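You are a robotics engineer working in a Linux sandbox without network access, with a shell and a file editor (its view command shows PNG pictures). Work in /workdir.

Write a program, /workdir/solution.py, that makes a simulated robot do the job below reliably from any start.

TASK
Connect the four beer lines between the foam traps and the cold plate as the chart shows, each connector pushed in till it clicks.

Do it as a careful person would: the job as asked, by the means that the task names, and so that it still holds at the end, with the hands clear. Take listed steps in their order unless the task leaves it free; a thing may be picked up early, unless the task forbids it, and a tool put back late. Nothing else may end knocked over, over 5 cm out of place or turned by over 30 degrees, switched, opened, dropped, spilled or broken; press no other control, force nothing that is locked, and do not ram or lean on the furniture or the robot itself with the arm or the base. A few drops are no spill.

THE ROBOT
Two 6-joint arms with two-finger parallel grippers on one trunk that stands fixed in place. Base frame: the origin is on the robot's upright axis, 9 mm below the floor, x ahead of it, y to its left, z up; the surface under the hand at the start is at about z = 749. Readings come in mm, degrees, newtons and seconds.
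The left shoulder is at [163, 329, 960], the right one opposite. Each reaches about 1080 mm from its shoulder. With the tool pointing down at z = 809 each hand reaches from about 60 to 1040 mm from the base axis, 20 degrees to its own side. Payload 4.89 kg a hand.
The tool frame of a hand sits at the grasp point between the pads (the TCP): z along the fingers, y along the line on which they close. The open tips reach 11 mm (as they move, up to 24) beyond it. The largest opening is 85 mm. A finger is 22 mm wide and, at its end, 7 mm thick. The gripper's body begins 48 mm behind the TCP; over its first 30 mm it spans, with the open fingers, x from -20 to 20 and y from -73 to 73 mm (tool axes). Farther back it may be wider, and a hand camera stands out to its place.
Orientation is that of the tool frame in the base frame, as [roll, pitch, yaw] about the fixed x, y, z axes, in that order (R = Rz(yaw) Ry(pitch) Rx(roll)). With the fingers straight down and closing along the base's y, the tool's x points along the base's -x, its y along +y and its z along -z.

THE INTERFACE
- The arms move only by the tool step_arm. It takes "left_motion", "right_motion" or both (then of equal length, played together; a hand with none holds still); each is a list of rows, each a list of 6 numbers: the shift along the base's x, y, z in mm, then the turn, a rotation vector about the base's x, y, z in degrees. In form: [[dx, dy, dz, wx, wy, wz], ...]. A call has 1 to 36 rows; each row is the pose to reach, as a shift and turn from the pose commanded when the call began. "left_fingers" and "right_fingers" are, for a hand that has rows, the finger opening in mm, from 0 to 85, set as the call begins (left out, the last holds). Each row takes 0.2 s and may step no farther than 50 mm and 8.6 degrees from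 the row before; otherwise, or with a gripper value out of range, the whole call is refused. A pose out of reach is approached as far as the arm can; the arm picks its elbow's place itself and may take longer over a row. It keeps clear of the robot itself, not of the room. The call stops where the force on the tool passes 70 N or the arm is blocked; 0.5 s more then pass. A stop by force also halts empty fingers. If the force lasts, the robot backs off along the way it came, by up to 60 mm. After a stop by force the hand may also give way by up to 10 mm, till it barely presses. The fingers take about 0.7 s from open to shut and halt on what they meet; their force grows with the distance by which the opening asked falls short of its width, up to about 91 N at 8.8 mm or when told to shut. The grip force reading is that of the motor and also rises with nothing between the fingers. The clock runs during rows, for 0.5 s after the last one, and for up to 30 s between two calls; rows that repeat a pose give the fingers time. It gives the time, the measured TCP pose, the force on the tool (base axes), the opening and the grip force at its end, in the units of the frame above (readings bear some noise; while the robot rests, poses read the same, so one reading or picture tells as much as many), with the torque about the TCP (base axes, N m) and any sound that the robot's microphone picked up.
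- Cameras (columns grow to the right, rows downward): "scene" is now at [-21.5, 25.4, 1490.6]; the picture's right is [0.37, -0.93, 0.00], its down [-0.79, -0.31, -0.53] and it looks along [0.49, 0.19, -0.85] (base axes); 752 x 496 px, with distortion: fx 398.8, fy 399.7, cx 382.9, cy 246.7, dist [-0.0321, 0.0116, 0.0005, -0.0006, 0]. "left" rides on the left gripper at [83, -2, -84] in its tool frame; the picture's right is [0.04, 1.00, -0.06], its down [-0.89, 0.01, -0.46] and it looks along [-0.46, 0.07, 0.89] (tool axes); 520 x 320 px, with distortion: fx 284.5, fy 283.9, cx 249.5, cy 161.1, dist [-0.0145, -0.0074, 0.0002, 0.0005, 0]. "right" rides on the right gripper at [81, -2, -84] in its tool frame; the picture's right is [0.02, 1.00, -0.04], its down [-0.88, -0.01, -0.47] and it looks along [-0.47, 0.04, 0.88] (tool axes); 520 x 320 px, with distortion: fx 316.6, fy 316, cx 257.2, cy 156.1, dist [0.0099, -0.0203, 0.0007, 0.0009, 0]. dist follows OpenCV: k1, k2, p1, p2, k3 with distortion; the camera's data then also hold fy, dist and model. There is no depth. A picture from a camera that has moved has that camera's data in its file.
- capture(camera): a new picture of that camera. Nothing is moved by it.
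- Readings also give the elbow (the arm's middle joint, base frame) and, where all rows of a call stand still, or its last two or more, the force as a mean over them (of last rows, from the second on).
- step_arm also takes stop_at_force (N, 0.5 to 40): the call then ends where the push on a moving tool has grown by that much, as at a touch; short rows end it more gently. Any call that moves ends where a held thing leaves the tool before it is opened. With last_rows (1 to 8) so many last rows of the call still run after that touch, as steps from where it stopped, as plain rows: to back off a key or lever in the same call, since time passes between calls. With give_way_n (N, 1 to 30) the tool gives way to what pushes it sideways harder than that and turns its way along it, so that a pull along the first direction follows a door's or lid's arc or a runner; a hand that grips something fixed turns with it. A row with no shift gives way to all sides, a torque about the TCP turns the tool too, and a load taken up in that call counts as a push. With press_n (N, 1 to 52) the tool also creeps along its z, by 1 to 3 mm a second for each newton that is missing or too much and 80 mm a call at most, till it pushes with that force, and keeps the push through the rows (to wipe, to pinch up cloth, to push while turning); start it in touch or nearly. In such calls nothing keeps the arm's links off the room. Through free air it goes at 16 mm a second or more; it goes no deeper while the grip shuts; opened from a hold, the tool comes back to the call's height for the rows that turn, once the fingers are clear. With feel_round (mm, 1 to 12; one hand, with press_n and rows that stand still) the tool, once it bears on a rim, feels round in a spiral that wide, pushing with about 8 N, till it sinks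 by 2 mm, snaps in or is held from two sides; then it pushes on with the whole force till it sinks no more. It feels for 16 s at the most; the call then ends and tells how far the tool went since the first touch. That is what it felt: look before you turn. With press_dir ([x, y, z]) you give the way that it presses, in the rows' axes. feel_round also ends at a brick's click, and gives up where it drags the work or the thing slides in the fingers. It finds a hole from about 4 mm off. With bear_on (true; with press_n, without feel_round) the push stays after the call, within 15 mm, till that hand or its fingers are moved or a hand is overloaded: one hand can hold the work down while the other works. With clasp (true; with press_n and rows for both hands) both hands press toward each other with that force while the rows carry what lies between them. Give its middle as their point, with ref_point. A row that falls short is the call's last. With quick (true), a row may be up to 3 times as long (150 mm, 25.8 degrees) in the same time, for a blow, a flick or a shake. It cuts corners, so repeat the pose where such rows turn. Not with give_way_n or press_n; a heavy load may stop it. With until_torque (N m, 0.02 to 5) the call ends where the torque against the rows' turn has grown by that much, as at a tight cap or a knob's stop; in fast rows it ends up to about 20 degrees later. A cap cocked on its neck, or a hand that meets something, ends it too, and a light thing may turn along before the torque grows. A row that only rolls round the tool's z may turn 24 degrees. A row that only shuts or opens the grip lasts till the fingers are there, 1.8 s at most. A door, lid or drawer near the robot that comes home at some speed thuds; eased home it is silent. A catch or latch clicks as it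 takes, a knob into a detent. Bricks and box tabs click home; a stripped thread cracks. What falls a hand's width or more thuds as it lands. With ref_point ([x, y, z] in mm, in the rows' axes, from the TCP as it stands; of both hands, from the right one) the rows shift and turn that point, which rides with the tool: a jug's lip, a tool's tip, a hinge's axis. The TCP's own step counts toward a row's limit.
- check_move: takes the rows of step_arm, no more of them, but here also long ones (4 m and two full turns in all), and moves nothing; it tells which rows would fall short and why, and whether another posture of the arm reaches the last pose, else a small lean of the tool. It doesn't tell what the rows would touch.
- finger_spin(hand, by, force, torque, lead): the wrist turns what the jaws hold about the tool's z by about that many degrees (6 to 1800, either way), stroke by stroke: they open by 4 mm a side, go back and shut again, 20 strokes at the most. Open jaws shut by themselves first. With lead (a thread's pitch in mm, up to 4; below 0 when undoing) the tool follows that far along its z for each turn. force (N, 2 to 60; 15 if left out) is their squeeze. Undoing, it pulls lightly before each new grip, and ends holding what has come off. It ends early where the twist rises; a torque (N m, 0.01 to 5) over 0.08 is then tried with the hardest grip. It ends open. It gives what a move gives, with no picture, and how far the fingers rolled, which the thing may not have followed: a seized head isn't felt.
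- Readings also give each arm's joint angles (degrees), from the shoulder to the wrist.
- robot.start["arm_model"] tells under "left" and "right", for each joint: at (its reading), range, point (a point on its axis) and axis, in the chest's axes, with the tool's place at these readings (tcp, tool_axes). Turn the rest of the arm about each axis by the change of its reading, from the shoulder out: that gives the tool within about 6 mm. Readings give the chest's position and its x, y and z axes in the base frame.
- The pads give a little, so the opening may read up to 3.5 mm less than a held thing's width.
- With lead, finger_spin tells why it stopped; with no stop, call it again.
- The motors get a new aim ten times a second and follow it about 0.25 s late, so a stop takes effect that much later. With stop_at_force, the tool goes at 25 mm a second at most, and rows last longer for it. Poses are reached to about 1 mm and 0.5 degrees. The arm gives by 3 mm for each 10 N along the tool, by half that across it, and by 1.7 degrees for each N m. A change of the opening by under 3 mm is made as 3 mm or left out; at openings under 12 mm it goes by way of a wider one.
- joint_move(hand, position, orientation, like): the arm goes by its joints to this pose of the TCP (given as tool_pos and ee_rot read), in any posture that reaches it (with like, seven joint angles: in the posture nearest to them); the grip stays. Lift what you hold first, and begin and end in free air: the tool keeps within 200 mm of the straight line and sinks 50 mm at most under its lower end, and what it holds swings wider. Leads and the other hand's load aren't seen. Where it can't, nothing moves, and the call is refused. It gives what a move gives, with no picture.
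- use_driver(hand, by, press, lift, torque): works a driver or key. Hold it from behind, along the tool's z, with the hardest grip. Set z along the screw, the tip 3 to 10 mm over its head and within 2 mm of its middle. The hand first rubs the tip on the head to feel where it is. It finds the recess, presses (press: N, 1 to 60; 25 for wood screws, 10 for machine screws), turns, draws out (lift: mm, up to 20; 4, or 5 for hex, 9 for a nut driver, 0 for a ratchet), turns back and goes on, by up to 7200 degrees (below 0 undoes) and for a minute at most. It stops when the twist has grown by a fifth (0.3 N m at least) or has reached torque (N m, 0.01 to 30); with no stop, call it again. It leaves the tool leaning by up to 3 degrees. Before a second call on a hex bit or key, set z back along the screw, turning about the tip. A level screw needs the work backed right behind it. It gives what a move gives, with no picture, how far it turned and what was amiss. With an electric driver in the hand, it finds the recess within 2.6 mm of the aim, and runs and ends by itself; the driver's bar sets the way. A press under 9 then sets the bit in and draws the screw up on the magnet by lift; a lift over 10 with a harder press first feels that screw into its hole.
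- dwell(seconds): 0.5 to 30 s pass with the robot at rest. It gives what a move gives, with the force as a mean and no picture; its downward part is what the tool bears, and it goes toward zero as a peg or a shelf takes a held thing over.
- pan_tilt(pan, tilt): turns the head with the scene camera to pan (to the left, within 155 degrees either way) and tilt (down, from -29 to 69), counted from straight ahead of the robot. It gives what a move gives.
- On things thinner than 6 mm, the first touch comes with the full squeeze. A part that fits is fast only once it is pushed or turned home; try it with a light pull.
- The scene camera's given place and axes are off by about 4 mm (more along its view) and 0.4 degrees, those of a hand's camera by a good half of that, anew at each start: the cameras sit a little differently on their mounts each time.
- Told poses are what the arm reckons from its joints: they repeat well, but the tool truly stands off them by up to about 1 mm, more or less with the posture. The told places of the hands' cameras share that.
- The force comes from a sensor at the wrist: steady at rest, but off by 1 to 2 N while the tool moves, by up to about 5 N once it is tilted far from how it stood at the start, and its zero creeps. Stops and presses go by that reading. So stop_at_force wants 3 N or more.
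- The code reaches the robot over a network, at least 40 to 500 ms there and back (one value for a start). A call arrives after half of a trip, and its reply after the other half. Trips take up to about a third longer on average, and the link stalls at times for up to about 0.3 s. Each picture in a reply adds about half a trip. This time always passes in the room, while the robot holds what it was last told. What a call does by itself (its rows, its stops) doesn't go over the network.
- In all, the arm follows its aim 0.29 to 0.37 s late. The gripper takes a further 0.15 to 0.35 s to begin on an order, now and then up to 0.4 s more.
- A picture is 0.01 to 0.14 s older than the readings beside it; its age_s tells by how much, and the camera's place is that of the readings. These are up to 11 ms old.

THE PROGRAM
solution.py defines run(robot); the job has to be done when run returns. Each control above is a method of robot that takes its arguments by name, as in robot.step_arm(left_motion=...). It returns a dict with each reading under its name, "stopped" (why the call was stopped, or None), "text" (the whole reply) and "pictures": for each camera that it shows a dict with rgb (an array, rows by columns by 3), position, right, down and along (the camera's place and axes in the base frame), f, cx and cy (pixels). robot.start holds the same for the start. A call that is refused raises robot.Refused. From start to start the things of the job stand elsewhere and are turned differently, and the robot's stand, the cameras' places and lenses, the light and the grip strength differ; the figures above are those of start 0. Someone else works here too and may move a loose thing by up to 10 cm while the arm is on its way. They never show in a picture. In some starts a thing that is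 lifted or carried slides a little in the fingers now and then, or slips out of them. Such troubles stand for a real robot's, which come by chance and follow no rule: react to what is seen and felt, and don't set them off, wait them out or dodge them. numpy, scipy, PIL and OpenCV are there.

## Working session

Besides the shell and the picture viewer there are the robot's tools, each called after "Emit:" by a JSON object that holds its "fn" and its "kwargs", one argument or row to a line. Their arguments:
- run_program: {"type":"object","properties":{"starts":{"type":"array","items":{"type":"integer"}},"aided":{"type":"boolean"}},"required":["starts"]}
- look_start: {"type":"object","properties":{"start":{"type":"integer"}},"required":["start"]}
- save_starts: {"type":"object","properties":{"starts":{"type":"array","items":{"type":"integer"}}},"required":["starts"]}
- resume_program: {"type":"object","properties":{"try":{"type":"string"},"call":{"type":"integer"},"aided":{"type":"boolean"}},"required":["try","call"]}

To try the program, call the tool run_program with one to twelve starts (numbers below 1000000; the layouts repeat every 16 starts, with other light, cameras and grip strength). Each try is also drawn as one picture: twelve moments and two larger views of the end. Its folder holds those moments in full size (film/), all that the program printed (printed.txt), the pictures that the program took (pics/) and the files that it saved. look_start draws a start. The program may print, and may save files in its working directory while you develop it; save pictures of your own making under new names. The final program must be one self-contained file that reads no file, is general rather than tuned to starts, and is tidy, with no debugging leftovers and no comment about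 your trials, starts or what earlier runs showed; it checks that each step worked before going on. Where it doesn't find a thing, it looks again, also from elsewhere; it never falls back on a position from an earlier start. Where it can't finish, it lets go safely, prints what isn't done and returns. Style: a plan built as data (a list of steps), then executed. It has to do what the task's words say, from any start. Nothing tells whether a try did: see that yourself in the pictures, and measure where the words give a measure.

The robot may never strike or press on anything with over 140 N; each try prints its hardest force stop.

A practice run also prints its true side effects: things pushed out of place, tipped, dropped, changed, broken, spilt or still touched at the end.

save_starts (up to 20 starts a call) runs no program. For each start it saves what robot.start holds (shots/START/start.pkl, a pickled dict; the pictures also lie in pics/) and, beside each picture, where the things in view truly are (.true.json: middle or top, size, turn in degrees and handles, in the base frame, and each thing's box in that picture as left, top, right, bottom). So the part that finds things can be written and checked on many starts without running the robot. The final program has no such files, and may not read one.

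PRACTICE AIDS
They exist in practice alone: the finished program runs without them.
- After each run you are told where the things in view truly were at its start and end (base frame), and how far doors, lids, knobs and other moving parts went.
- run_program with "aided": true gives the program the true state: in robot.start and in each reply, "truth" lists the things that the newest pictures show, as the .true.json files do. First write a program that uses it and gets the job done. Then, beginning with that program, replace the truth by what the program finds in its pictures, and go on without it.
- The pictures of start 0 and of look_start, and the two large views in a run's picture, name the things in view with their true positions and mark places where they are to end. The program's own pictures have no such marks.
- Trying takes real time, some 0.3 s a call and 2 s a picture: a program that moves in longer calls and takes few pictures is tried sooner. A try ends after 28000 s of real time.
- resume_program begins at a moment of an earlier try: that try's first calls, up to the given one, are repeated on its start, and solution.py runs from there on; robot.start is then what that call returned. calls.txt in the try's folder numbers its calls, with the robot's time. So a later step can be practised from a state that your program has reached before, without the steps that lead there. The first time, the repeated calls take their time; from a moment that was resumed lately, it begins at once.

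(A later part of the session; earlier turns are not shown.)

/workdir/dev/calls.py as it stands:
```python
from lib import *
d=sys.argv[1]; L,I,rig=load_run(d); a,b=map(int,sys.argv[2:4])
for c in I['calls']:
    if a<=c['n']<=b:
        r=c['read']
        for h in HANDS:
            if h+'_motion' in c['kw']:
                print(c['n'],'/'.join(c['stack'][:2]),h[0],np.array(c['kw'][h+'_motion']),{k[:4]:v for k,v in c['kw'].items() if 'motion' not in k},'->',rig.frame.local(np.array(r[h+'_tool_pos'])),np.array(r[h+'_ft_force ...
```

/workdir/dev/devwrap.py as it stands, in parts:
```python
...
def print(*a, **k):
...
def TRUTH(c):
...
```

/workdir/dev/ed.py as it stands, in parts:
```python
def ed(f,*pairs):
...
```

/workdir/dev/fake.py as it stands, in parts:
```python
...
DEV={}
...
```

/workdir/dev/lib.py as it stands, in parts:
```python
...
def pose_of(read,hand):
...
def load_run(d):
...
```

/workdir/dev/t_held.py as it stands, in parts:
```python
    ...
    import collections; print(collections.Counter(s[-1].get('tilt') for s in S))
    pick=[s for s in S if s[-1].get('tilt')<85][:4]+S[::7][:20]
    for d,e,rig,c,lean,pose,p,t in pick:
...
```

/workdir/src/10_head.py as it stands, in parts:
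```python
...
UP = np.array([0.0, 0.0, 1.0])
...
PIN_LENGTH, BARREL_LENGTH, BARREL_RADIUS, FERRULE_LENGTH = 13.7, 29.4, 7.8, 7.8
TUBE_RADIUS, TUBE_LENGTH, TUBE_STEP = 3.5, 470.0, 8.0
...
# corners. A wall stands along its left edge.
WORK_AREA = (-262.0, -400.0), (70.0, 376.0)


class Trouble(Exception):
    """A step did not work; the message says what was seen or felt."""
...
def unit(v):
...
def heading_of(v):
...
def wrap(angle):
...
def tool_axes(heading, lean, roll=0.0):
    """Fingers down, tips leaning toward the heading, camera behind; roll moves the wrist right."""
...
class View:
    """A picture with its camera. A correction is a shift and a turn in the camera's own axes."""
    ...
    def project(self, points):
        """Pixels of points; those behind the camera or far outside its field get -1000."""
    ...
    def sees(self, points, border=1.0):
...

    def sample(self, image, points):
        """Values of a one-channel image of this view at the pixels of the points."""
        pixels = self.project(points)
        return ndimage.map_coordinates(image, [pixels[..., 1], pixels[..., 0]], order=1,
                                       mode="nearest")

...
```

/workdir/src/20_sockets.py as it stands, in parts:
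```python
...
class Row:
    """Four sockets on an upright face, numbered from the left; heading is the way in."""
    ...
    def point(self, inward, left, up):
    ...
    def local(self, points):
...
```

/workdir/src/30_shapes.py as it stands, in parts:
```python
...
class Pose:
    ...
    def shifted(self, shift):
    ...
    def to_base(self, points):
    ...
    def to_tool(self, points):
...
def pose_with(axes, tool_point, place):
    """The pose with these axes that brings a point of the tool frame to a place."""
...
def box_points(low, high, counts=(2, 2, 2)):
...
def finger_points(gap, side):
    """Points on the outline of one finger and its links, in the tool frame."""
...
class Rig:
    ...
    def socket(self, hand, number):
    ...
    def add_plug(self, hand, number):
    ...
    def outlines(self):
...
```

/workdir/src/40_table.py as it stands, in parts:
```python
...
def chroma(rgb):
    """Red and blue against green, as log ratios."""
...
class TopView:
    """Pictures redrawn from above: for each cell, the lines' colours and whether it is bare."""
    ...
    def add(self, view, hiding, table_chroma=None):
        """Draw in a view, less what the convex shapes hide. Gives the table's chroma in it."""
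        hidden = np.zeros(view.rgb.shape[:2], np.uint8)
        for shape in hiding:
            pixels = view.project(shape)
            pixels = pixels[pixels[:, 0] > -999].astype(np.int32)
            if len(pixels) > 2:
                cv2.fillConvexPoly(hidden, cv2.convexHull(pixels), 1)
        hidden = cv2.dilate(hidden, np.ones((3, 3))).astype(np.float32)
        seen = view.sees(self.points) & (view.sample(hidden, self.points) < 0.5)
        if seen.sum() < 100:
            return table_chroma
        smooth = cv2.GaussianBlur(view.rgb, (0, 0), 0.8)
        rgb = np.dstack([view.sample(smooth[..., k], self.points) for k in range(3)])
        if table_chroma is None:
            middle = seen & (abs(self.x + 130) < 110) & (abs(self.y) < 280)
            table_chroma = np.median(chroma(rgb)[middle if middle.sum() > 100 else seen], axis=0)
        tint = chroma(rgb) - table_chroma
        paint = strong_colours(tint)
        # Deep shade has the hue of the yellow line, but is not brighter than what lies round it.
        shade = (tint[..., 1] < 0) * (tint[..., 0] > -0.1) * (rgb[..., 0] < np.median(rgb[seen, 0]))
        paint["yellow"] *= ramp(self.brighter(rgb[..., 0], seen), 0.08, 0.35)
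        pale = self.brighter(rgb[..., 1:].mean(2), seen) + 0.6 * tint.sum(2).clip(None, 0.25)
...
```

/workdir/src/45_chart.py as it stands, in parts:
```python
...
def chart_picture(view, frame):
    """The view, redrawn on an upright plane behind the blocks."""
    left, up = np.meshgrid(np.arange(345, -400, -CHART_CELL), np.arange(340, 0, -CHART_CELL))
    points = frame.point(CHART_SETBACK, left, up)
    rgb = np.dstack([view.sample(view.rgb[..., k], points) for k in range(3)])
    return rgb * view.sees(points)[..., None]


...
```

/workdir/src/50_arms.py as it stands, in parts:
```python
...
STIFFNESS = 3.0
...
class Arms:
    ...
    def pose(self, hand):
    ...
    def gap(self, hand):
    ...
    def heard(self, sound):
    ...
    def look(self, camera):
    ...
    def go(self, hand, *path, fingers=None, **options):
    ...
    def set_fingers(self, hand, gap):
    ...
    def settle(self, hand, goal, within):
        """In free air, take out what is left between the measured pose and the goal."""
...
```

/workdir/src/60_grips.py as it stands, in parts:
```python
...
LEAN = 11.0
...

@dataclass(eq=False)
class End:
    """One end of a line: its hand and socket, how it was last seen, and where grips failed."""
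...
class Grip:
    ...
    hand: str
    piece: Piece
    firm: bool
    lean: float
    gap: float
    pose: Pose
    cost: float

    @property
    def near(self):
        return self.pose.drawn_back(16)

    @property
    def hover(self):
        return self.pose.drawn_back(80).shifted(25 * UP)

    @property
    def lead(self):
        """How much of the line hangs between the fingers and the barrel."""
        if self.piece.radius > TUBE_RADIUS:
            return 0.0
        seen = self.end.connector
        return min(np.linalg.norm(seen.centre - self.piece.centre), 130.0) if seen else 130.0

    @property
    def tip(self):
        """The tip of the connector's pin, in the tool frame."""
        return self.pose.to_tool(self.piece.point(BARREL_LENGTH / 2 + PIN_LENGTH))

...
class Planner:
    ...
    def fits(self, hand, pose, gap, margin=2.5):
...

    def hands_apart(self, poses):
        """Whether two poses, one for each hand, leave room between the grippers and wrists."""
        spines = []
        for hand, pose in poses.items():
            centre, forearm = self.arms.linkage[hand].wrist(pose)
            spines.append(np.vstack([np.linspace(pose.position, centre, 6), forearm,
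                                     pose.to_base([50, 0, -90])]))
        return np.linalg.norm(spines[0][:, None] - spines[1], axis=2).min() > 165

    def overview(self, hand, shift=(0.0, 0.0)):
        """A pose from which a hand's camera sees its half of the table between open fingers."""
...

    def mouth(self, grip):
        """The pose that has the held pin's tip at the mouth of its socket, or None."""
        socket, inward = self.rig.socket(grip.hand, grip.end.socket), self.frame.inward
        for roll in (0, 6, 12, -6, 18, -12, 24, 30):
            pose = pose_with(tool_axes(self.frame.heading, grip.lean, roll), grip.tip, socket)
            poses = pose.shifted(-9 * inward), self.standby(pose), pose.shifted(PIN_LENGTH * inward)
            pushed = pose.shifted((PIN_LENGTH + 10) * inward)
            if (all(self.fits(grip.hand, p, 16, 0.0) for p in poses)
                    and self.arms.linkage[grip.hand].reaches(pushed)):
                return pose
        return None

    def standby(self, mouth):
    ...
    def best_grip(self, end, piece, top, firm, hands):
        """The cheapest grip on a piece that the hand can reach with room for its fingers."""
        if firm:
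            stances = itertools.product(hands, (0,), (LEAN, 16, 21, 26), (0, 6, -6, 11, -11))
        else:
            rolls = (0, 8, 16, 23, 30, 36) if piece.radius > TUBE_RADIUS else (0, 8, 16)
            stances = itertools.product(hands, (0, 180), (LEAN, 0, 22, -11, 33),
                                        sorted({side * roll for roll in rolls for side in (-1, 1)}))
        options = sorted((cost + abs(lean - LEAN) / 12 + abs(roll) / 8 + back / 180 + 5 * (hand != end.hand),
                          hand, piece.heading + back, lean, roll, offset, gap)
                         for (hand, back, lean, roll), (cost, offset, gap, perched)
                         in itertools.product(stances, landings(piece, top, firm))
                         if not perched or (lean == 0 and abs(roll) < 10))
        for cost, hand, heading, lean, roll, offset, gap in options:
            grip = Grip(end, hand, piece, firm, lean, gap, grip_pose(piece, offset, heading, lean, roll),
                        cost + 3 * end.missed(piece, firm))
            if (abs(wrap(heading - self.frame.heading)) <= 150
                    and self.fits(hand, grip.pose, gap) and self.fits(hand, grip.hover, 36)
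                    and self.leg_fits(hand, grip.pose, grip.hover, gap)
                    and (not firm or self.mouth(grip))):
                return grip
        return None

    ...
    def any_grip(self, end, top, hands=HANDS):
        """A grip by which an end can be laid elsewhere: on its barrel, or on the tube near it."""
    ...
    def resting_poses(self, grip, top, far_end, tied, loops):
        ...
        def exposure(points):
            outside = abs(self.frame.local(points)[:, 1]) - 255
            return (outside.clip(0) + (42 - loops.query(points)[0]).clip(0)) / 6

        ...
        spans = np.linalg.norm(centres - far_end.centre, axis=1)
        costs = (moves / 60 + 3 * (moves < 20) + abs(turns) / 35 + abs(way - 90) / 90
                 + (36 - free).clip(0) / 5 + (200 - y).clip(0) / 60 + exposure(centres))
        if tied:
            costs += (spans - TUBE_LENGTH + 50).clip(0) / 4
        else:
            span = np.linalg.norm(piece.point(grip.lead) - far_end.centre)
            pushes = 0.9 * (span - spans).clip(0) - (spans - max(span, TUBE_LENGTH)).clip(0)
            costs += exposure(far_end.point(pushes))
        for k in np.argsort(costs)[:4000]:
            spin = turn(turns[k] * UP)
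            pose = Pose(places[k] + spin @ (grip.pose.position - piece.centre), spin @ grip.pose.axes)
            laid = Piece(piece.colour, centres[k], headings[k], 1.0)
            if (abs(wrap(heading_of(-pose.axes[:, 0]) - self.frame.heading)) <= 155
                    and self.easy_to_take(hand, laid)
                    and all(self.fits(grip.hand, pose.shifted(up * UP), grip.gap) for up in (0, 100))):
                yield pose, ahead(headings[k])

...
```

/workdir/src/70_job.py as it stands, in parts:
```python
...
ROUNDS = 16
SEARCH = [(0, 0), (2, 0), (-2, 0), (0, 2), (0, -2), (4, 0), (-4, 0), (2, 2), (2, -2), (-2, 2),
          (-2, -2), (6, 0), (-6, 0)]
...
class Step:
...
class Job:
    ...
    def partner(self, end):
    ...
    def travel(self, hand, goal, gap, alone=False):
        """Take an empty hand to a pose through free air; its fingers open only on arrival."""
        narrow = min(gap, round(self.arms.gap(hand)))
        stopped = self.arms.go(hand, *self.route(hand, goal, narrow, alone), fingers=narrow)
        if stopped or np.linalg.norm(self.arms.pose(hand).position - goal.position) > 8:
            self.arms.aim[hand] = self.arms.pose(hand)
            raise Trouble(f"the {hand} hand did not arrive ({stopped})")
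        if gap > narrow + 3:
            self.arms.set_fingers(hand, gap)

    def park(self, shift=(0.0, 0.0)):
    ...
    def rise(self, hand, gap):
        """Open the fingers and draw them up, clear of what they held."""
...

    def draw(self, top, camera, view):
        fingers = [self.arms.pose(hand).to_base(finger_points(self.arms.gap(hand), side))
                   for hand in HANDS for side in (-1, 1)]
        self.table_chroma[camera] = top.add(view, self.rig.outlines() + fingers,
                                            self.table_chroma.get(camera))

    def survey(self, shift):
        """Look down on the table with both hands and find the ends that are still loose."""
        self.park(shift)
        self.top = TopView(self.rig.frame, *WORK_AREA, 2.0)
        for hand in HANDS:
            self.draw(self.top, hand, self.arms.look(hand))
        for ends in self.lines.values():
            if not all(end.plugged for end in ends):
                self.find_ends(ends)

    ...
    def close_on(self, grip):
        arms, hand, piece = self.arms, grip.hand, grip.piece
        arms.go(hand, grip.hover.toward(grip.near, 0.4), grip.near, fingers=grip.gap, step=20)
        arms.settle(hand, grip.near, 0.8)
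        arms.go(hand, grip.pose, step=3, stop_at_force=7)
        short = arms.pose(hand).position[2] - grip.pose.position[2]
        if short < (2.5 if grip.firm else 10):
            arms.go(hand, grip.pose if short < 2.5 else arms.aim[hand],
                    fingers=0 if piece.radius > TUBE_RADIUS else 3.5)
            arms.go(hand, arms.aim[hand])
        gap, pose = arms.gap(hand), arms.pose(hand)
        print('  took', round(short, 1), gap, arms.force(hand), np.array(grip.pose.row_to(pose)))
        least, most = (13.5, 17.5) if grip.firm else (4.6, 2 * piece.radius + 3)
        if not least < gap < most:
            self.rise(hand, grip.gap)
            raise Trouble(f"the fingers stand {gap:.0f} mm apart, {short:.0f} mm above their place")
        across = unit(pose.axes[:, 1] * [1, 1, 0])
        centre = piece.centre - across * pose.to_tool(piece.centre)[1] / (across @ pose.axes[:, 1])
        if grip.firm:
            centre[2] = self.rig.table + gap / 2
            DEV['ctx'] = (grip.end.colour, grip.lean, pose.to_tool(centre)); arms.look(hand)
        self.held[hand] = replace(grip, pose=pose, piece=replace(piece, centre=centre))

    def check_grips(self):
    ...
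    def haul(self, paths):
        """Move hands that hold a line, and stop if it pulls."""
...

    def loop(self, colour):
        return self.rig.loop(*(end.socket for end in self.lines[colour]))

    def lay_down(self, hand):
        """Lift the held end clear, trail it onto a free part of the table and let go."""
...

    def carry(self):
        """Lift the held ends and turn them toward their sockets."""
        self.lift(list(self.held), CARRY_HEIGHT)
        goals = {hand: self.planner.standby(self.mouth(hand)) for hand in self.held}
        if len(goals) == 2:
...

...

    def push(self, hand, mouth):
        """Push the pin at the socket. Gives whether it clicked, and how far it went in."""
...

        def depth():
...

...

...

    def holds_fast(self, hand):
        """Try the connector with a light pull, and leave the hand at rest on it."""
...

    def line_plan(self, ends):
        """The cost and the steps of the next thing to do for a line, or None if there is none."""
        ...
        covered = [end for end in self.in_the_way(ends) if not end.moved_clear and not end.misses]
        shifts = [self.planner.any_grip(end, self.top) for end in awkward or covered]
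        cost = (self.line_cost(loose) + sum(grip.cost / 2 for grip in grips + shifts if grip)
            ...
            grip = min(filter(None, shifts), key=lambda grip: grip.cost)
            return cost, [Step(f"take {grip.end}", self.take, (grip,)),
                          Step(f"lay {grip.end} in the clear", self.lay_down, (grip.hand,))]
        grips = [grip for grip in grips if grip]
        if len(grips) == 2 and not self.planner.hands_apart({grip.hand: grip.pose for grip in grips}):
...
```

View /workdir/dev/s.png

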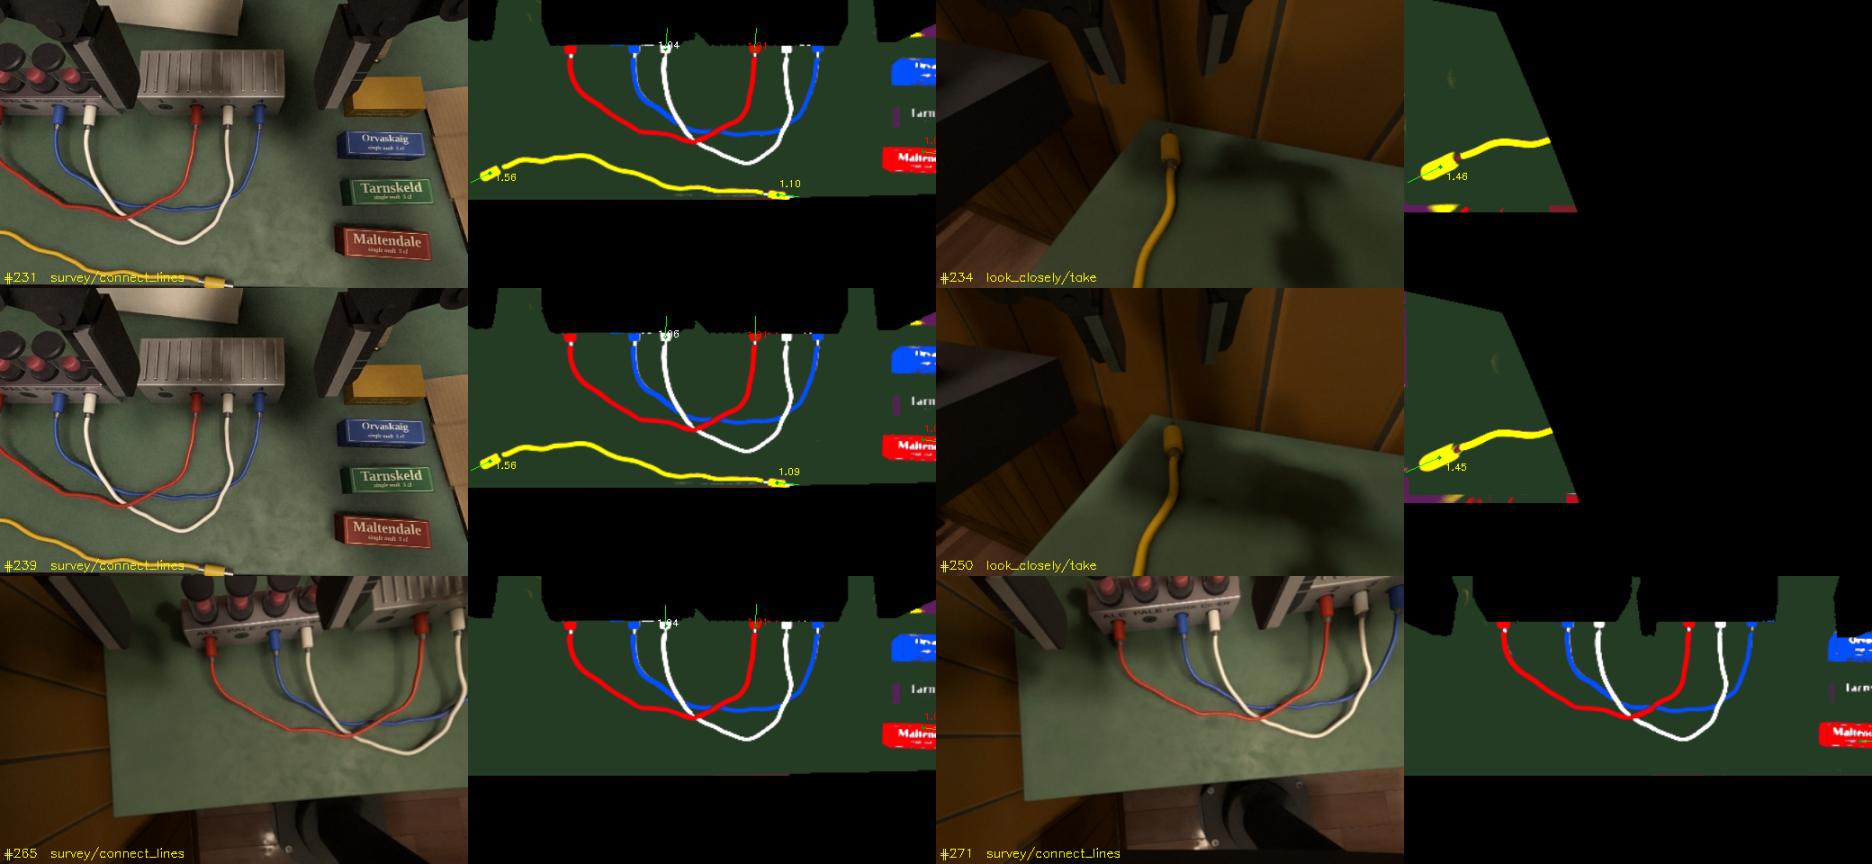

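```bash
cd /workdir && sed -i 's/S\[::7\]\[:20\]/S[::5][:20]/' dev/t_held.py && python3 dev/t_held.py >/dev/null && echo ok
```

```text
ok
```

View /workdir/dev/s.png

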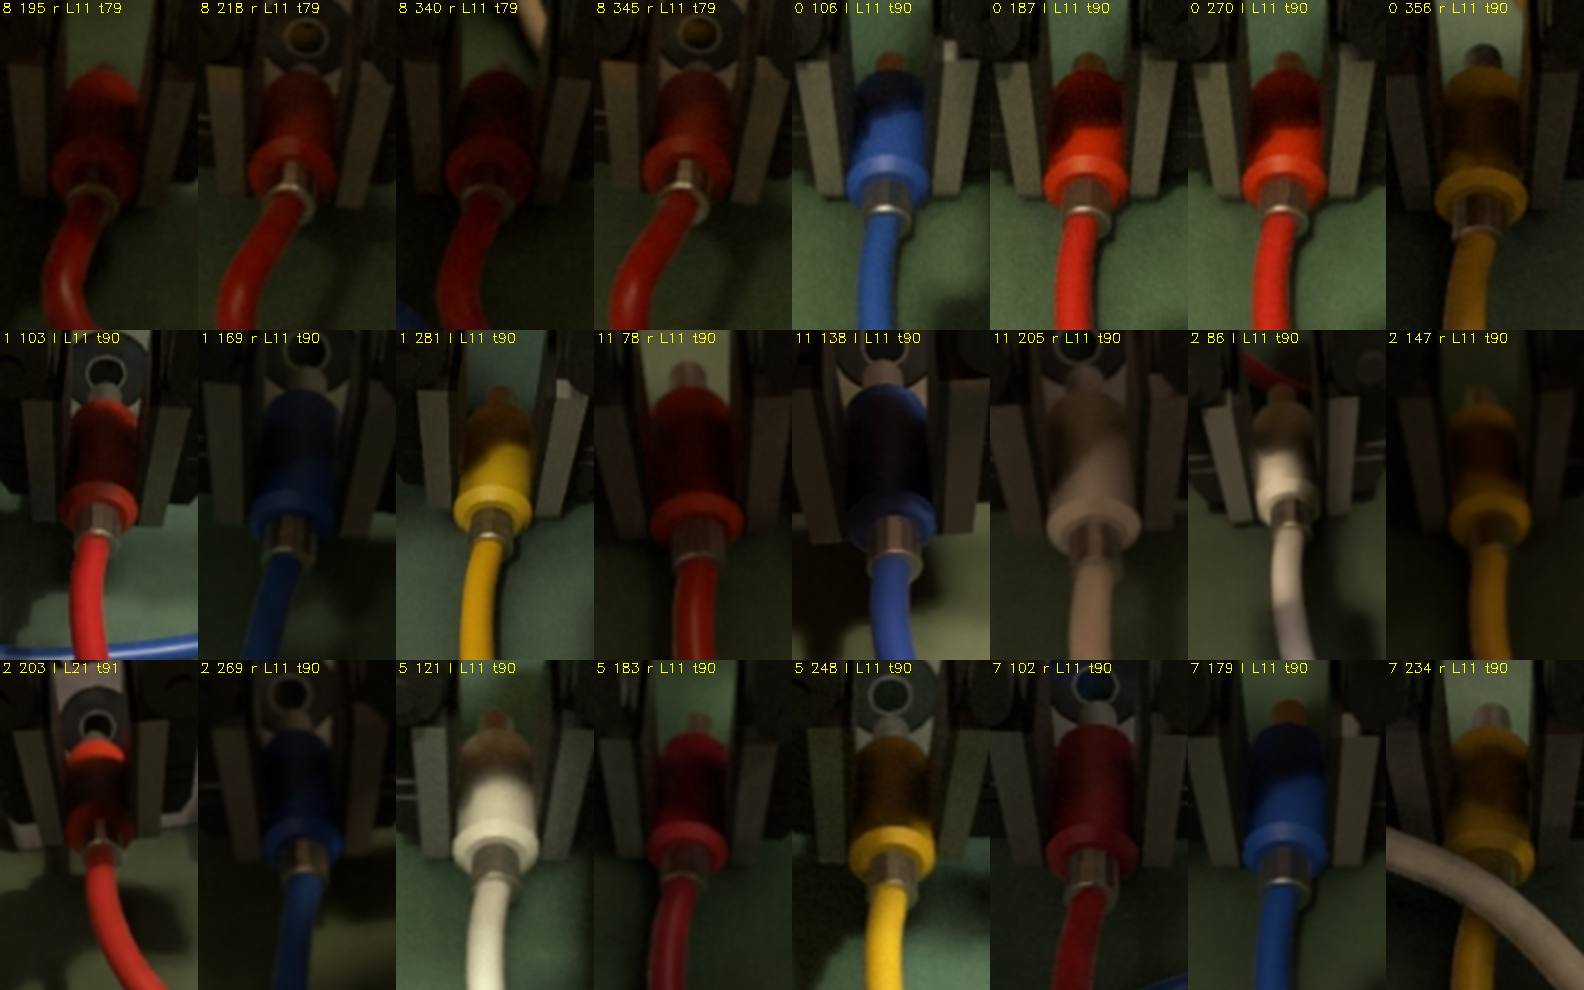

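```bash
cd /workdir && awk -F'[][]' '$2>=80 && $2<=90' runs/013_start0/out.txt | grep "close\|took\|lay" | cut -c1-200; python3 dev/calls.py runs/013_start0 84 92;  grep -h -B2 "STEP lay" runs/013*/out.txt | grep -v STEP | sed 's/(array.*]), //' | cut -c1-70 | paste - - - ; python3 dev/t_close.py runs/013_start0 83 110; cp dev/s.png dev/s2.png;  python3 dev/t_close.py runs/013_start8 132 145; python3 -c "
import cv2,numpy as np
cv2.imwrite('dev/s.png',np.vstack([cv2.imread('dev/s2.png'),cv2.imread('dev/s.png')]))"
```

```text
[83]   close (array([489.4,  24.8, 757.1]), array([ 0.5, -1.2,  0. ]), 0, 1.46) (11.0, 22.6, 5.2) [([426.0, 509.0, 757.0], 90), ([489.0, 24.0, 757.0], 90)]
[87]   took 0.3 13.5 [-0.4  0.4  4.7] [ 0.1  0.1  1.8  0.1 -0.2 -0.1]
[87] STEP lay the blue line's connector for socket 4 in the clear
[89]   lay [-145.5 -213.5   31.8] [-113.7    1.5    0.     0.     0.     2.8]
[90] Trying again: could not lay the blue line's connector for socket 4 in the clear: the blue line's connector for socket 4 has slipped; the fingers are 0 mm apart
84 close_on/take r [ 27.1  -7.5 -82.8   0.   -0.    0.1] {'righ': 22.6} -> [ -38.6 -215.6   44.9] [-0.3  1.   0.4] 22.4  
85 close_on/take r [  6.7  -1.4 -14.9  -0.1  -0.    0. ] {'stop': 7} -> [ -31.8 -217.3   30.3] [-0.3  1.1  0.3] 22.4  
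86 close_on/take r [ 0.  0.  0.  0.  0. -0.] {'righ': 0.0} -> [ -31.9 -217.    31.8] [-0.4  0.2  4.7] 13.5  
87 close_on/take r [0. 0. 0. 0. 0. 0.] {} -> [ -31.8 -217.    31.8] [-0.4  0.4  4.7] 13.5  
88 haul/lift r [-3.2 13.6 56.8  0.   0.   0. ] {'stop': 16} -> [ -35.  -202.9   86.5] [-0.2  1.1 -0.7] 13.5  
90 haul/lay_down r [-110.4  -12.1    0.     0.2   -0.2    2.7] {'stop': 16} -> [-132.2 -212.6   86.7] [ 0.   1.3 -0.1] 0.0  stopped in row 6 (right hand):
91 set_fingers/rise r [0. 0. 0. 0. 0. 0.] {'righ': 22.6} -> [-132.3 -212.6   86.9] [ 0.1  1.  -0.1] 22.7  
92 rise/free_hands r [-7.7  1.4 38.3  0.   0.   0. ] {} -> [-140.  -210.7  125.4] [-0.2  1.  -0.4] 22.7  
[65]   close 0, 1.47) (11.0, 29.6, 0.9) [([464.0, 528.0, 757.0], 90), 	[69]   took 0.6 15.7 [1.1 0.1 1.3] [-0.6  0.3  0.7  0.1  0.2  0.2]	--
[83]   close 0, 1.46) (11.0, 22.6, 5.2) [([426.0, 509.0, 757.0], 90), 	[87]   took 0.3 13.5 [-0.4  0.4  4.7] [ 0.1  0.1  1.8  0.1 -0.2 -0.1]	--
[322]   close 0, 1.48) (11.0, 29.6, 2.9) [([287.0, 438.0, 757.0], 90),	[329]   took -0.0 15.7 [-0.8 -0.9  1.5] [-0.6  0.1  0.1  0.5 -0.2  0. 	--
[65]   close 0, 1.3) (33, 21.6, 5.5) [([435.0, 418.0, 747.0], 90), ([4	[69]   took 0.1 16.1 [ 1.4 -0.5  1.5] [ 0.6 -0.4  0.1  0.3  0.1 -0. ]	--
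[189]   close -2, 1.41) (22, 22.6, 6.3) [([274.0, 476.0, 747.0], 90), 	[193]   took 1.1 16.1 [ 1.6 -1.7  7.9] [ 0.   0.3  1.3  0.   0.1 -0.3]	--
[257]   close -1, 1.39) (11.0, 29.6, 3.1) [([258.0, 457.0, 747.0], 90)	[262]   took 1.0 15.6 [-0.8 -0.7 -0.7] [ 0.5 -0.   0.6  0.   0.3  0.2]	--
[62]   close -2, 1.29) (33, 22.6, 5.3) [([884.0, 353.0, 745.0], 90), (	[67]   took -0.1 15.1 [ 1.  -2.2 -0.7] [-0.4 -0.4  0.2 -0.3  0.  -0.2]	--
[62]   close -1, 1.44) (11.0, 29.6, 0.9) []	[66]   took 0.3 15.2 [-0.3  0.5  1.4] [-0.3 -0.2  0.6  0.  -0.1  0.4]	--
[250]   close -2, 1.45) (33, 29.6, 2.1) []	[255]   took 0.4 15.2 [ 0.4 -1.2  0.8] [-0.1 -0.6  0.4 -0.3 -0.3 -0.3]	--
[145]   close -1, 1.31) (33, 22.6, 7.0) [([413.0, 418.0, 739.0], 90), 	[150]   took 0.3 8.4 [0.5 2.  4.5] [ 0.5 -0.1  1.3  0.3 -0.1 -0.1]	--
[164]   close 4, 1.33) (0, 29.6, 2.0) [([370.0, 389.0, 739.0], 90), ([	[168]   took -0.2 15.6 [-0.2  0.   0.8] [-0.1 -0.  -0.1  0.1 -0.2  0.3	
```

View /workdir/dev/s.png

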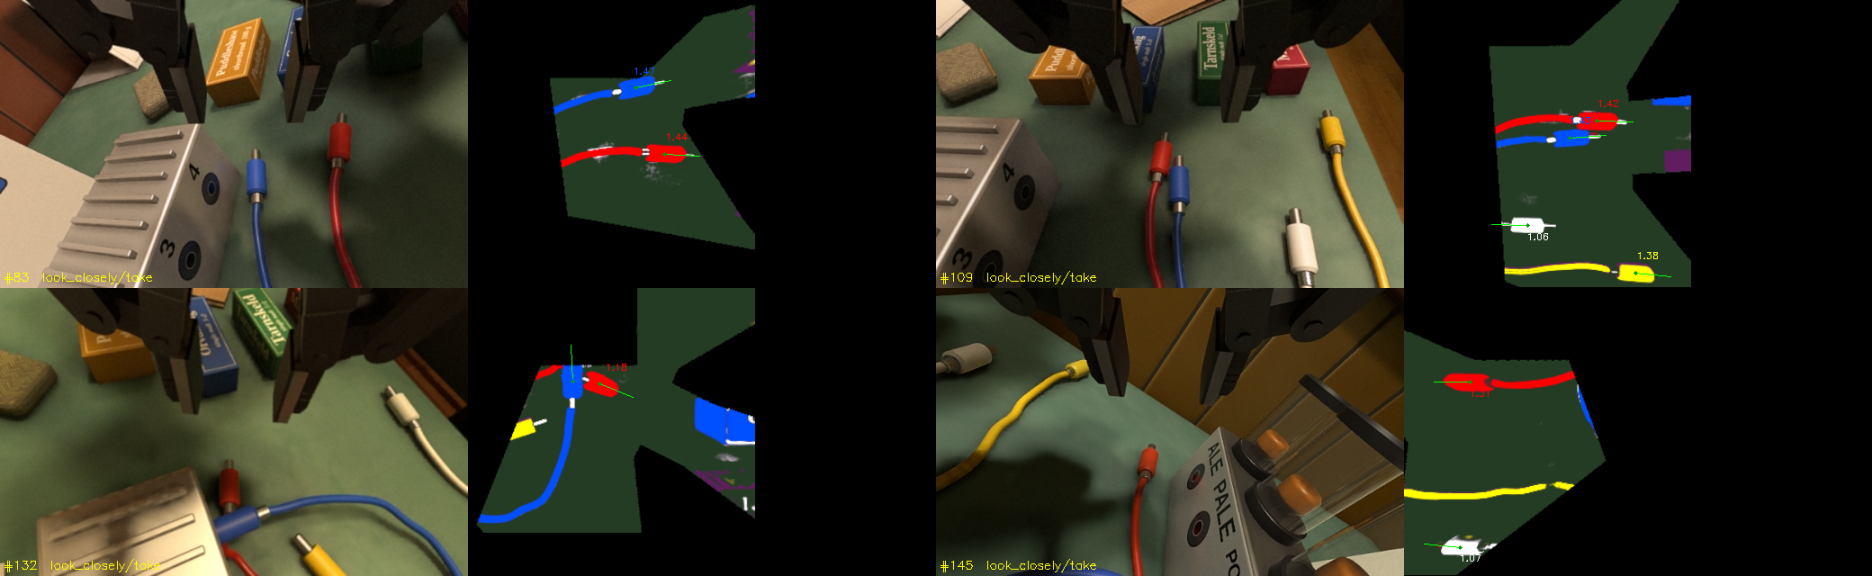

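```bash
cd /workdir && cat > dev/t_sock.py <<'E'
from lib import *
import collections
chart={'red':[0,1],'yellow':[1,0],'blue':[2,3],'white':[3,2]}; R=collections.defaultdict(list)
for d in sorted(glob.glob('runs/01*')):
    try: L,I,rig=load_run(d)
    except Exception: continue
    f=rig.frame
    for e in [e for e in L if 'survey' in e['stack'] and e['truth']][:24]:
        v=View(e['pic'],e['corr']); h=e['cam']; pose=pose_of(e['read'],h)
        for c,s in chart.items():
            m=rig.socket(h,s[h=='right'])
            on=any(t['name']==c+' connector' and np.linalg.norm(m-12*f.inward-t['centre'])<8 for t in e['truth'])
            hid=min(-cv2.pointPolygonTest(cv2.convexHull(v.project(pose.to_base(finger_points(85,sd))).astype('f4')[v.project(pose.to_base(finger_points(85,sd)))[:,0]>-999]),tuple(map(float,v.project(m))),True) for sd in(-1,1))
            def col(low,high):
                P=f.point(*(box_points(low,high,(3,4,3))+f.local(m)).T); return np.array([v.sample(v.rgb[...,k],P).mean() for k in range(3)])
            a=col((-5,-4,2),(-2,4,5)); b=(col((0,17,-5),(0,26,5))+col((0,-26,-5),(0,-17,5)))/2
            R[c,on].append((np.log(a.max()/b.max()),np.linalg.norm(chroma(a)-chroma(b)),hid))
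np.set_printoptions(precision=2)
for k,v in sorted(R.items()): print(k,len(v),*np.quantile(v,[0,.03,.5,.97,1],axis=0).T)
E
python3 dev/t_sock.py
```

```text
('blue', False) 148 [-1.   -0.9  -0.74 -0.64 -0.62] [0.02 0.07 0.09 0.21 0.25] [44.41 45.08 66.18 82.57 85.76]
('blue', True) 86 [-0.23 -0.2   0.15  0.59  0.6 ] [0.68 0.69 0.78 0.86 0.87] [42.76 45.28 65.85 82.41 84.35]
('red', False) 180 [-1.11 -0.95 -0.76 -0.58 -0.56] [0.04 0.07 0.11 0.17 0.2 ] [51.71 52.57 66.28 90.19 96.27]
('red', True) 54 [0.08 0.1  0.43 0.63 0.73] [0.93 0.94 1.14 1.33 1.35] [53.55 56.16 67.56 93.46 95.3 ]
('white', False) 174 [-0.87 -0.83 -0.7  -0.18 -0.13] [0.02 0.06 0.12 0.2  0.2 ] [  6.46   8.86  59.07 104.57 109.53]
('white', True) 60 [0.32 0.33 0.6  1.29 1.3 ] [0.01 0.02 0.07 0.15 0.17] [ 10.58  11.45  59.22 108.25 108.71]
('yellow', False) 166 [-0.88 -0.76 -0.62 -0.42 -0.35] [0.05 0.07 0.09 0.12 0.14] [ 16.35  18.1   56.43 101.71 104.28]
('yellow', True) 68 [0.59 0.6  0.74 0.95 0.97] [0.83 0.84 1.02 1.35 1.36] [ 17.64  17.74  55.88  96.77 103.98]
```

```bash
cd /workdir && PYTHONPATH=dev:$PYTHONPATH python3 - <<'E'
from ed import ed
ed('src/10_head.py',
("    def sample(self, image, points):",'''    def sees_past(self, points, shapes):
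        """Which of the points are in the picture and not behind one of the convex shapes."""
        hidden = np.zeros(self.rgb.shape[:2], np.uint8)
        for shape in shapes:
            pixels = self.project(shape)
            pixels = pixels[pixels[:, 0] > -999].astype(np.int32)
            if len(pixels) > 2:
                cv2.fillConvexPoly(hidden, cv2.convexHull(pixels), 1)
        hidden = cv2.dilate(hidden, np.ones((3, 3))).astype(np.float32)
        return self.sees(points) & (self.sample(hidden, points) < 0.5)

    def colours(self, points, blur=0.0):
        rgb = cv2.GaussianBlur(self.rgb, (0, 0), blur) if blur else self.rgb
        return np.stack([self.sample(rgb[..., k], points) for k in range(3)], -1)

    def sample(self, image, points):'''))
ed('src/40_table.py',
("        hidden = np.zeros(view.rgb.shape[:2], np.uint8)","        if seen.sum() < 100:","        seen = view.sees_past(self.points, hiding)\n"),
("        smooth = cv2.GaussianBlur(view.rgb","        if table_chroma is None","        rgb = view.colours(self.points, 0.8)\n"),
("@dataclass(eq=False)\nclass Piece:",'''def looks_empty(view, mouth, hiding):
    """Whether the socket at this frame's origin shows as a dark, colourless spot on its face."""
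    barrel = mouth.point(*box_points((-5, -4, 2), (-2, 4, 5), (3, 4, 3)).T)
    face = mouth.point(0, *np.meshgrid([-26, -22, -18, 18, 22, 26], [-5, 0, 5])).reshape(-1, 3)
    if not view.sees_past(barrel, hiding).all():
        return False
    barrel, face = view.colours(barrel).mean(0), view.colours(face).mean(0)
    return barrel.max() < 0.9 * face.max() and np.linalg.norm(chroma(barrel) - chroma(face)) < 0.4


@dataclass(eq=False)
class Piece:'''))
ed('src/45_chart.py',
("""    rgb = np.dstack([view.sample(view.rgb[..., k], points) for k in range(3)])
    return rgb * view.sees""","""    return view.colours(points) * view.sees"""))
ed('src/60_grips.py',
("""    @property
    def lead(self):""",'''    @property
    def slant(self):
        """The level way in which the hand leans sideways, as long as the sine of that angle."""
        across = self.pose.axes[:, 1]
        return -across[2] * unit(across * [1, 1, 0])

    @property
    def by_the_tips(self):
        """Leaning so far, the upper finger hardly reaches the middle of what lies on the table."""
        return np.linalg.norm(self.slant) > 0.45

    @property
    def lead(self):'''),
("    def mouth(self, grip):","        socket, inward",'''    def mouth(self, grip, pitch=0.0):
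        """The pose that has the held pin's tip at the mouth of its socket, or None."""
'''),
("tool_axes(self.frame.heading, grip.lean, roll)","tool_axes(self.frame.heading, grip.lean + pitch, roll)"),
("(LEAN, 16, 21, 26), (0, 6","(LEAN, 16, 21, 26, 31), (0, 6"),
("    def hands_apart(",'''    def swing(self, pose):
        """How far a hand is turned to the left from facing the blocks."""
        return wrap(heading_of(pose.axes[:, 1]) - 90 - self.frame.heading)

    def hands_apart('''),
("""            outside = abs(self.frame.local(points)[:, 1]) - 255
            return (outside.clip(0) + (42""","""            inward, left, _ = self.frame.local(points).T
            outside = (abs(left - 15) - 270).clip(0) + 3 * (BRINK - inward).clip(0)
            return (outside + (42"""),
("""            costs += exposure(far_end.point(pushes))
""","""            costs += exposure(far_end.point(pushes))
            near_brink = any(self.frame.local(bit.centre)[0] < BRINK for bit in grip.end.tube[12:])
            costs += pushes.clip(0) / (8 if near_brink else 60)
"""),
("abs(wrap(heading_of(-pose.axes[:, 0]) - self.frame.heading)) <= 155","abs(self.swing(grip.pose) + turns[k]) <= 155"))
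ed('src/10_head.py',("(70.0, 376.0)\n","(70.0, 376.0)\nBRINK = WORK_AREA[0][0] + 26.0\n"))
ed('src/70_job.py',
("""        narrow = min(gap, round(self.arms.gap(hand)))
""","""        narrow = min(gap, round(self.arms.gap(hand)))
        if abs(self.planner.swing(goal) - self.planner.swing(self.arms.aim[hand])) > 165:
            self.travel(hand, self.planner.overview(hand), narrow, alone)
"""),
("    def draw(self","        for ends in self.lines.values():",'''    def fingers(self):
        return [self.arms.pose(hand).to_base(finger_points(self.arms.gap(hand), side))
                for hand in HANDS for side in (-1, 1)]

    def draw(self, top, camera, view):
        self.table_chroma[camera] = top.add(view, self.rig.outlines() + self.fingers(),
                                            self.table_chroma.get(camera))

    def check_plugs(self, hand, view):
        for end in itertools.chain(*self.lines.values()):
            mouth = Row(self.rig.socket(end.hand, end.socket), self.rig.frame.heading)
            if end.hand == hand and end.plugged and looks_empty(view, mouth, self.fingers()):
                print(f"Trying again: {end} has come out")
                end.plugged = False
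                del self.rig.plugs[hand, end.socket]

    def survey(self, shift):
        """Look down with both hands: check what is plugged in and find the ends that are loose."""
        self.park(shift)
        self.top = TopView(self.rig.frame, *WORK_AREA, 2.0)
        for hand in HANDS:
            view = self.arms.look(hand)
            self.draw(self.top, hand, view)
            self.check_plugs(hand, view)
'''),
("""                    fingers=0 if piece.radius > TUBE_RADIUS else 3.5)
""","""                    fingers=3.5 if piece.radius == TUBE_RADIUS else 10.5 * grip.by_the_tips)
"""),
("    def loop(self, colour):",'''    def slide_out(self, hand):
        """Draw what the finger tips hold a short way over the table, and let go."""
        grip = self.held[hand]
        for length in (32, 24, 16, 8):
            goal = grip.pose.shifted(length * unit(grip.slant) + UP)
            if self.planner.fits(hand, goal, grip.gap):
                self.arms.go(hand, goal, step=5, stop_at_force=8)
                break
        self.rise(hand, grip.gap)

    def loop(self, colour):'''),
("    def push(self","    def holds_fast",'''    def pin(self, hand):
        """Where the tip of the held pin should be."""
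        return self.arms.pose(hand).to_base(self.held[hand].tip)

    def depth(self, hand):
        socket = self.rig.socket(hand, self.held[hand].end.socket)
        return (self.pin(hand) - socket) @ self.rig.frame.inward

    def press(self, hand, *forces):
        """Push with each force in turn till it clicks, giving way to what pushes sideways."""
        arms, inward = self.arms, self.rig.frame.inward
        for force in forces:
            if not arms.heard("snap"):
                missing = force * inward + arms.force(hand)
                shift = (missing + 2 * (missing @ inward) * inward) / (3 * STIFFNESS)
                arms.go(hand, arms.aim[hand].shifted(shift), step=2.5)
                print('  push+', round(self.depth(hand), 1), arms.force(hand), arms.sounds)

    def rock(self, hand):
        """Tip a pin that sticks part way up and down about its point, and push on where it sinks."""
        arms, grip = self.arms, self.held[hand]
        deepest = self.depth(hand) - 1
        for pose in filter(None, (self.planner.mouth(grip, pitch) for pitch in ROCKING)):
            self.press(hand, 22)
            if arms.heard("snap") or arms.gap(hand) < 13:
                return
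            beyond = self.pin(hand) + 22 / STIFFNESS * self.rig.frame.inward
            arms.go(hand, pose_with(pose.axes, grip.tip, beyond), step=0.8)
            print('  rock', round(self.depth(hand), 1), arms.force(hand), arms.sounds)
            if self.depth(hand) > deepest + 1:
                self.press(hand, *PUSHES)
                deepest = self.depth(hand) - 1

    def hold_farther_back(self, hand):
        """Where the fingers have slid up to the block, take the barrel anew and push again."""
        arms = self.arms
        self.press(hand, 0)
        arms.set_fingers(hand, 22)
        arms.go(hand, arms.aim[hand].shifted(-6 * self.rig.frame.inward), step=3)
        arms.set_fingers(hand, 0)
        self.press(hand, *PUSHES)

    def push(self, hand, mouth):
        """Push the pin at the socket, firmly if it enters. Gives whether it clicked."""
        arms, inward = self.arms, self.rig.frame.inward
        arms.sounds.clear()
        beyond = mouth.shifted((PIN_LENGTH + 24) * inward)
        arms.go(hand, beyond, step=1.7, stop_at_force=5)
        touch = self.depth(hand)
        arms.go(hand, beyond, step=1.7, stop_at_force=22)
        print('  push', round(touch, 1), round(self.depth(hand), 1), arms.force(hand), arms.sounds, self.rig.frame.local(arms.pose(hand).position) - self.rig.frame.local(mouth.position))
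        if self.depth(hand) > min(touch + 0.8, 9):
            self.press(hand, *PUSHES)
            if not arms.heard("snap") and self.depth(hand) > PIN_LENGTH + 4:
                print('  regrip')
                self.hold_farther_back(hand)
            if not arms.heard("snap"):
                self.rock(hand)
        return arms.heard("snap")

    def plug(self, hand):
        arms, inward, end = self.arms, self.rig.frame.inward, self.held[hand].end
        mouth = self.mouth(hand)
        self.haul({hand: [self.planner.standby(mouth), mouth.shifted(-9 * inward)]})
        g = self.held[hand]; DEV['ctx'] = (end.colour, g.lean, g.pose.to_tool(g.piece.centre)); arms.look(hand)
        print('  held', arms.pose(hand).to_base(DEV['ctx'][2]), TRUTH(end.colour), arms.force(hand))
        across = mouth.axes[:, 1]
        for up, left in SEARCH:
            aimed = mouth.shifted(up * np.cross(inward, across) + left * across)
            arms.go(hand, aimed.shifted(-6 * inward))
            arms.settle(hand, aimed.shifted(-6 * inward), 0.4)
            self.check_grips()
            if self.push(hand, aimed) and self.holds_fast(hand):
                self.rise(hand, 28)
                end.plugged = True
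                self.rig.add_plug(hand, end.socket)
                self.travel(hand, self.planner.overview(hand), 85, alone=True)
                return
            back = arms.pose(hand).shifted(-(self.depth(hand) + 6) * inward)
            arms.go(hand, back, step=6)
        raise Trouble("it does not click")

'''),
("""            return cost, [Step(f"take {grip.end}", self.take, (grip,)),
                          Step(f"lay {grip.end} in the clear", self.lay_down, (grip.hand,))]
""","""            move = self.slide_out if grip.by_the_tips else self.lay_down
            return cost, [Step(f"take {grip.end}", self.take, (grip,)),
                          Step(f"lay {grip.end} in the clear", self.move_clear, (grip.hand,))]
""".replace("            move = self.slide_out if grip.by_the_tips else self.lay_down\n","")),
("    def carry(self):",'''    def move_clear(self, hand):
        if self.held[hand].by_the_tips:
            self.slide_out(hand)
        else:
            self.lay_down(hand)

    def carry(self):'''),
("self.planner.any_grip(end, self.top) for end in awkward or covered]","self.planner.any_grip(self.first_to_move(end), self.top)\n                  for end in awkward or covered]"),
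("    def line_plan(",'''    def first_to_move(self, end):
        """Moving one end may push the other off the table, so an end at the brink comes first."""
        other = self.partner(end)
        if other.connector and not other.plugged and len(other.misses) < 2:
            if self.rig.frame.local(other.connector.centre)[0] < BRINK:
                return other
        return end

    def line_plan('''),
("SEARCH = [","PUSHES = (30, 40, 48, 55, 55)\nROCKING = (6, 12, 17, 0, -6, -12)\nSEARCH = ["))
E
python3 dev/fake.py runs/013_start{6,1} | cut -c1-150 | grep -v "^  \(red\|yel\|blue\|white\)" && python3 dev/t_chart.py runs/013_start0 && ./build.sh
```

```text
runs/013_start6
  plan red 15.6 [(11.0, 0.2), (11.0, 0.2)] [('blue', 'left', 7.8, 11.0, 2.2)]
     lay the blue line's connector for PORTER (array([-89.2, 268.6,  29.4]), array([-40.3,  79.7,   0. ,   0. ,  -0. , -16.3]))
  plan yellow 5.7 [(31, 1.9), (11.0, 0.3)] []
  plan blue -4.2 [(11.0, 2.8), None] [('blue', 'right', 7.8, 11.0, 0.9)]
     lay the blue line's connector for socket 4 (array([ -57.1, -235.1,   26.4]), array([-55.5,  47. ,   0. ,  -0. ,   0. ,  -5.7]))
  plan white 3.7 [(11.0, 0.2), (11.0, 0.2)] []
1.0754506587982178 [array([-94.7, 174.4, 307.3]), array([-94.7, 174.4, 487.3]), array([ -96.6, -165.3,  305.9]), array([ -96.6, -395.3,  305.9])]
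runs/013_start1
  plan red 12.5 [(11.0, 0.2), (11.0, 0.2)] [('blue', 'left', 7.8, 33, 5.5)]
     lay the blue line's connector for PORTER (array([-63.4, 255.2,  30.4]), array([-31.1,  56.3,   0. ,  -0. ,  -0. ,  23.6]))
  plan yellow 11.5 [None, (11.0, 2.8)] [('yellow', 'right', 7.8, 11.0, 2.8)]
     lay the yellow line's connector for socket 1 (array([-203. , -245.4,   26.4]), array([ 35.1, -25.7,   0. ,   0. ,  -0. ,   8.7]))
  plan blue -2.6 [None, (11.0, 1.6)] [('blue', 'left', 7.8, 33, 5.5)]
     lay the blue line's connector for PORTER (array([-63.4, 255.2,  30.4]), array([-31.1,  56.3,   0. ,  -0. ,  -0. ,  23.6]))
  plan white 10.4 [None, (11.0, 0.2)] [('white', 'left', 7.8, 22, 5.7)]
     lay the white line's connector for CIDER (array([-137.2,  279.2,   30.1]), array([38.7,  0.2,  0. , -0. ,  0. , 11. ]))
1.6680536270141602 [array([-95.1, 169.9, 304.1]), array([-95.1, 169.9, 484.1]), array([ -98.3, -171.1,  306.9]), array([ -98.3, -401.1,  306.9])]
runs/013_start0 right ok
1691 solution.py
```

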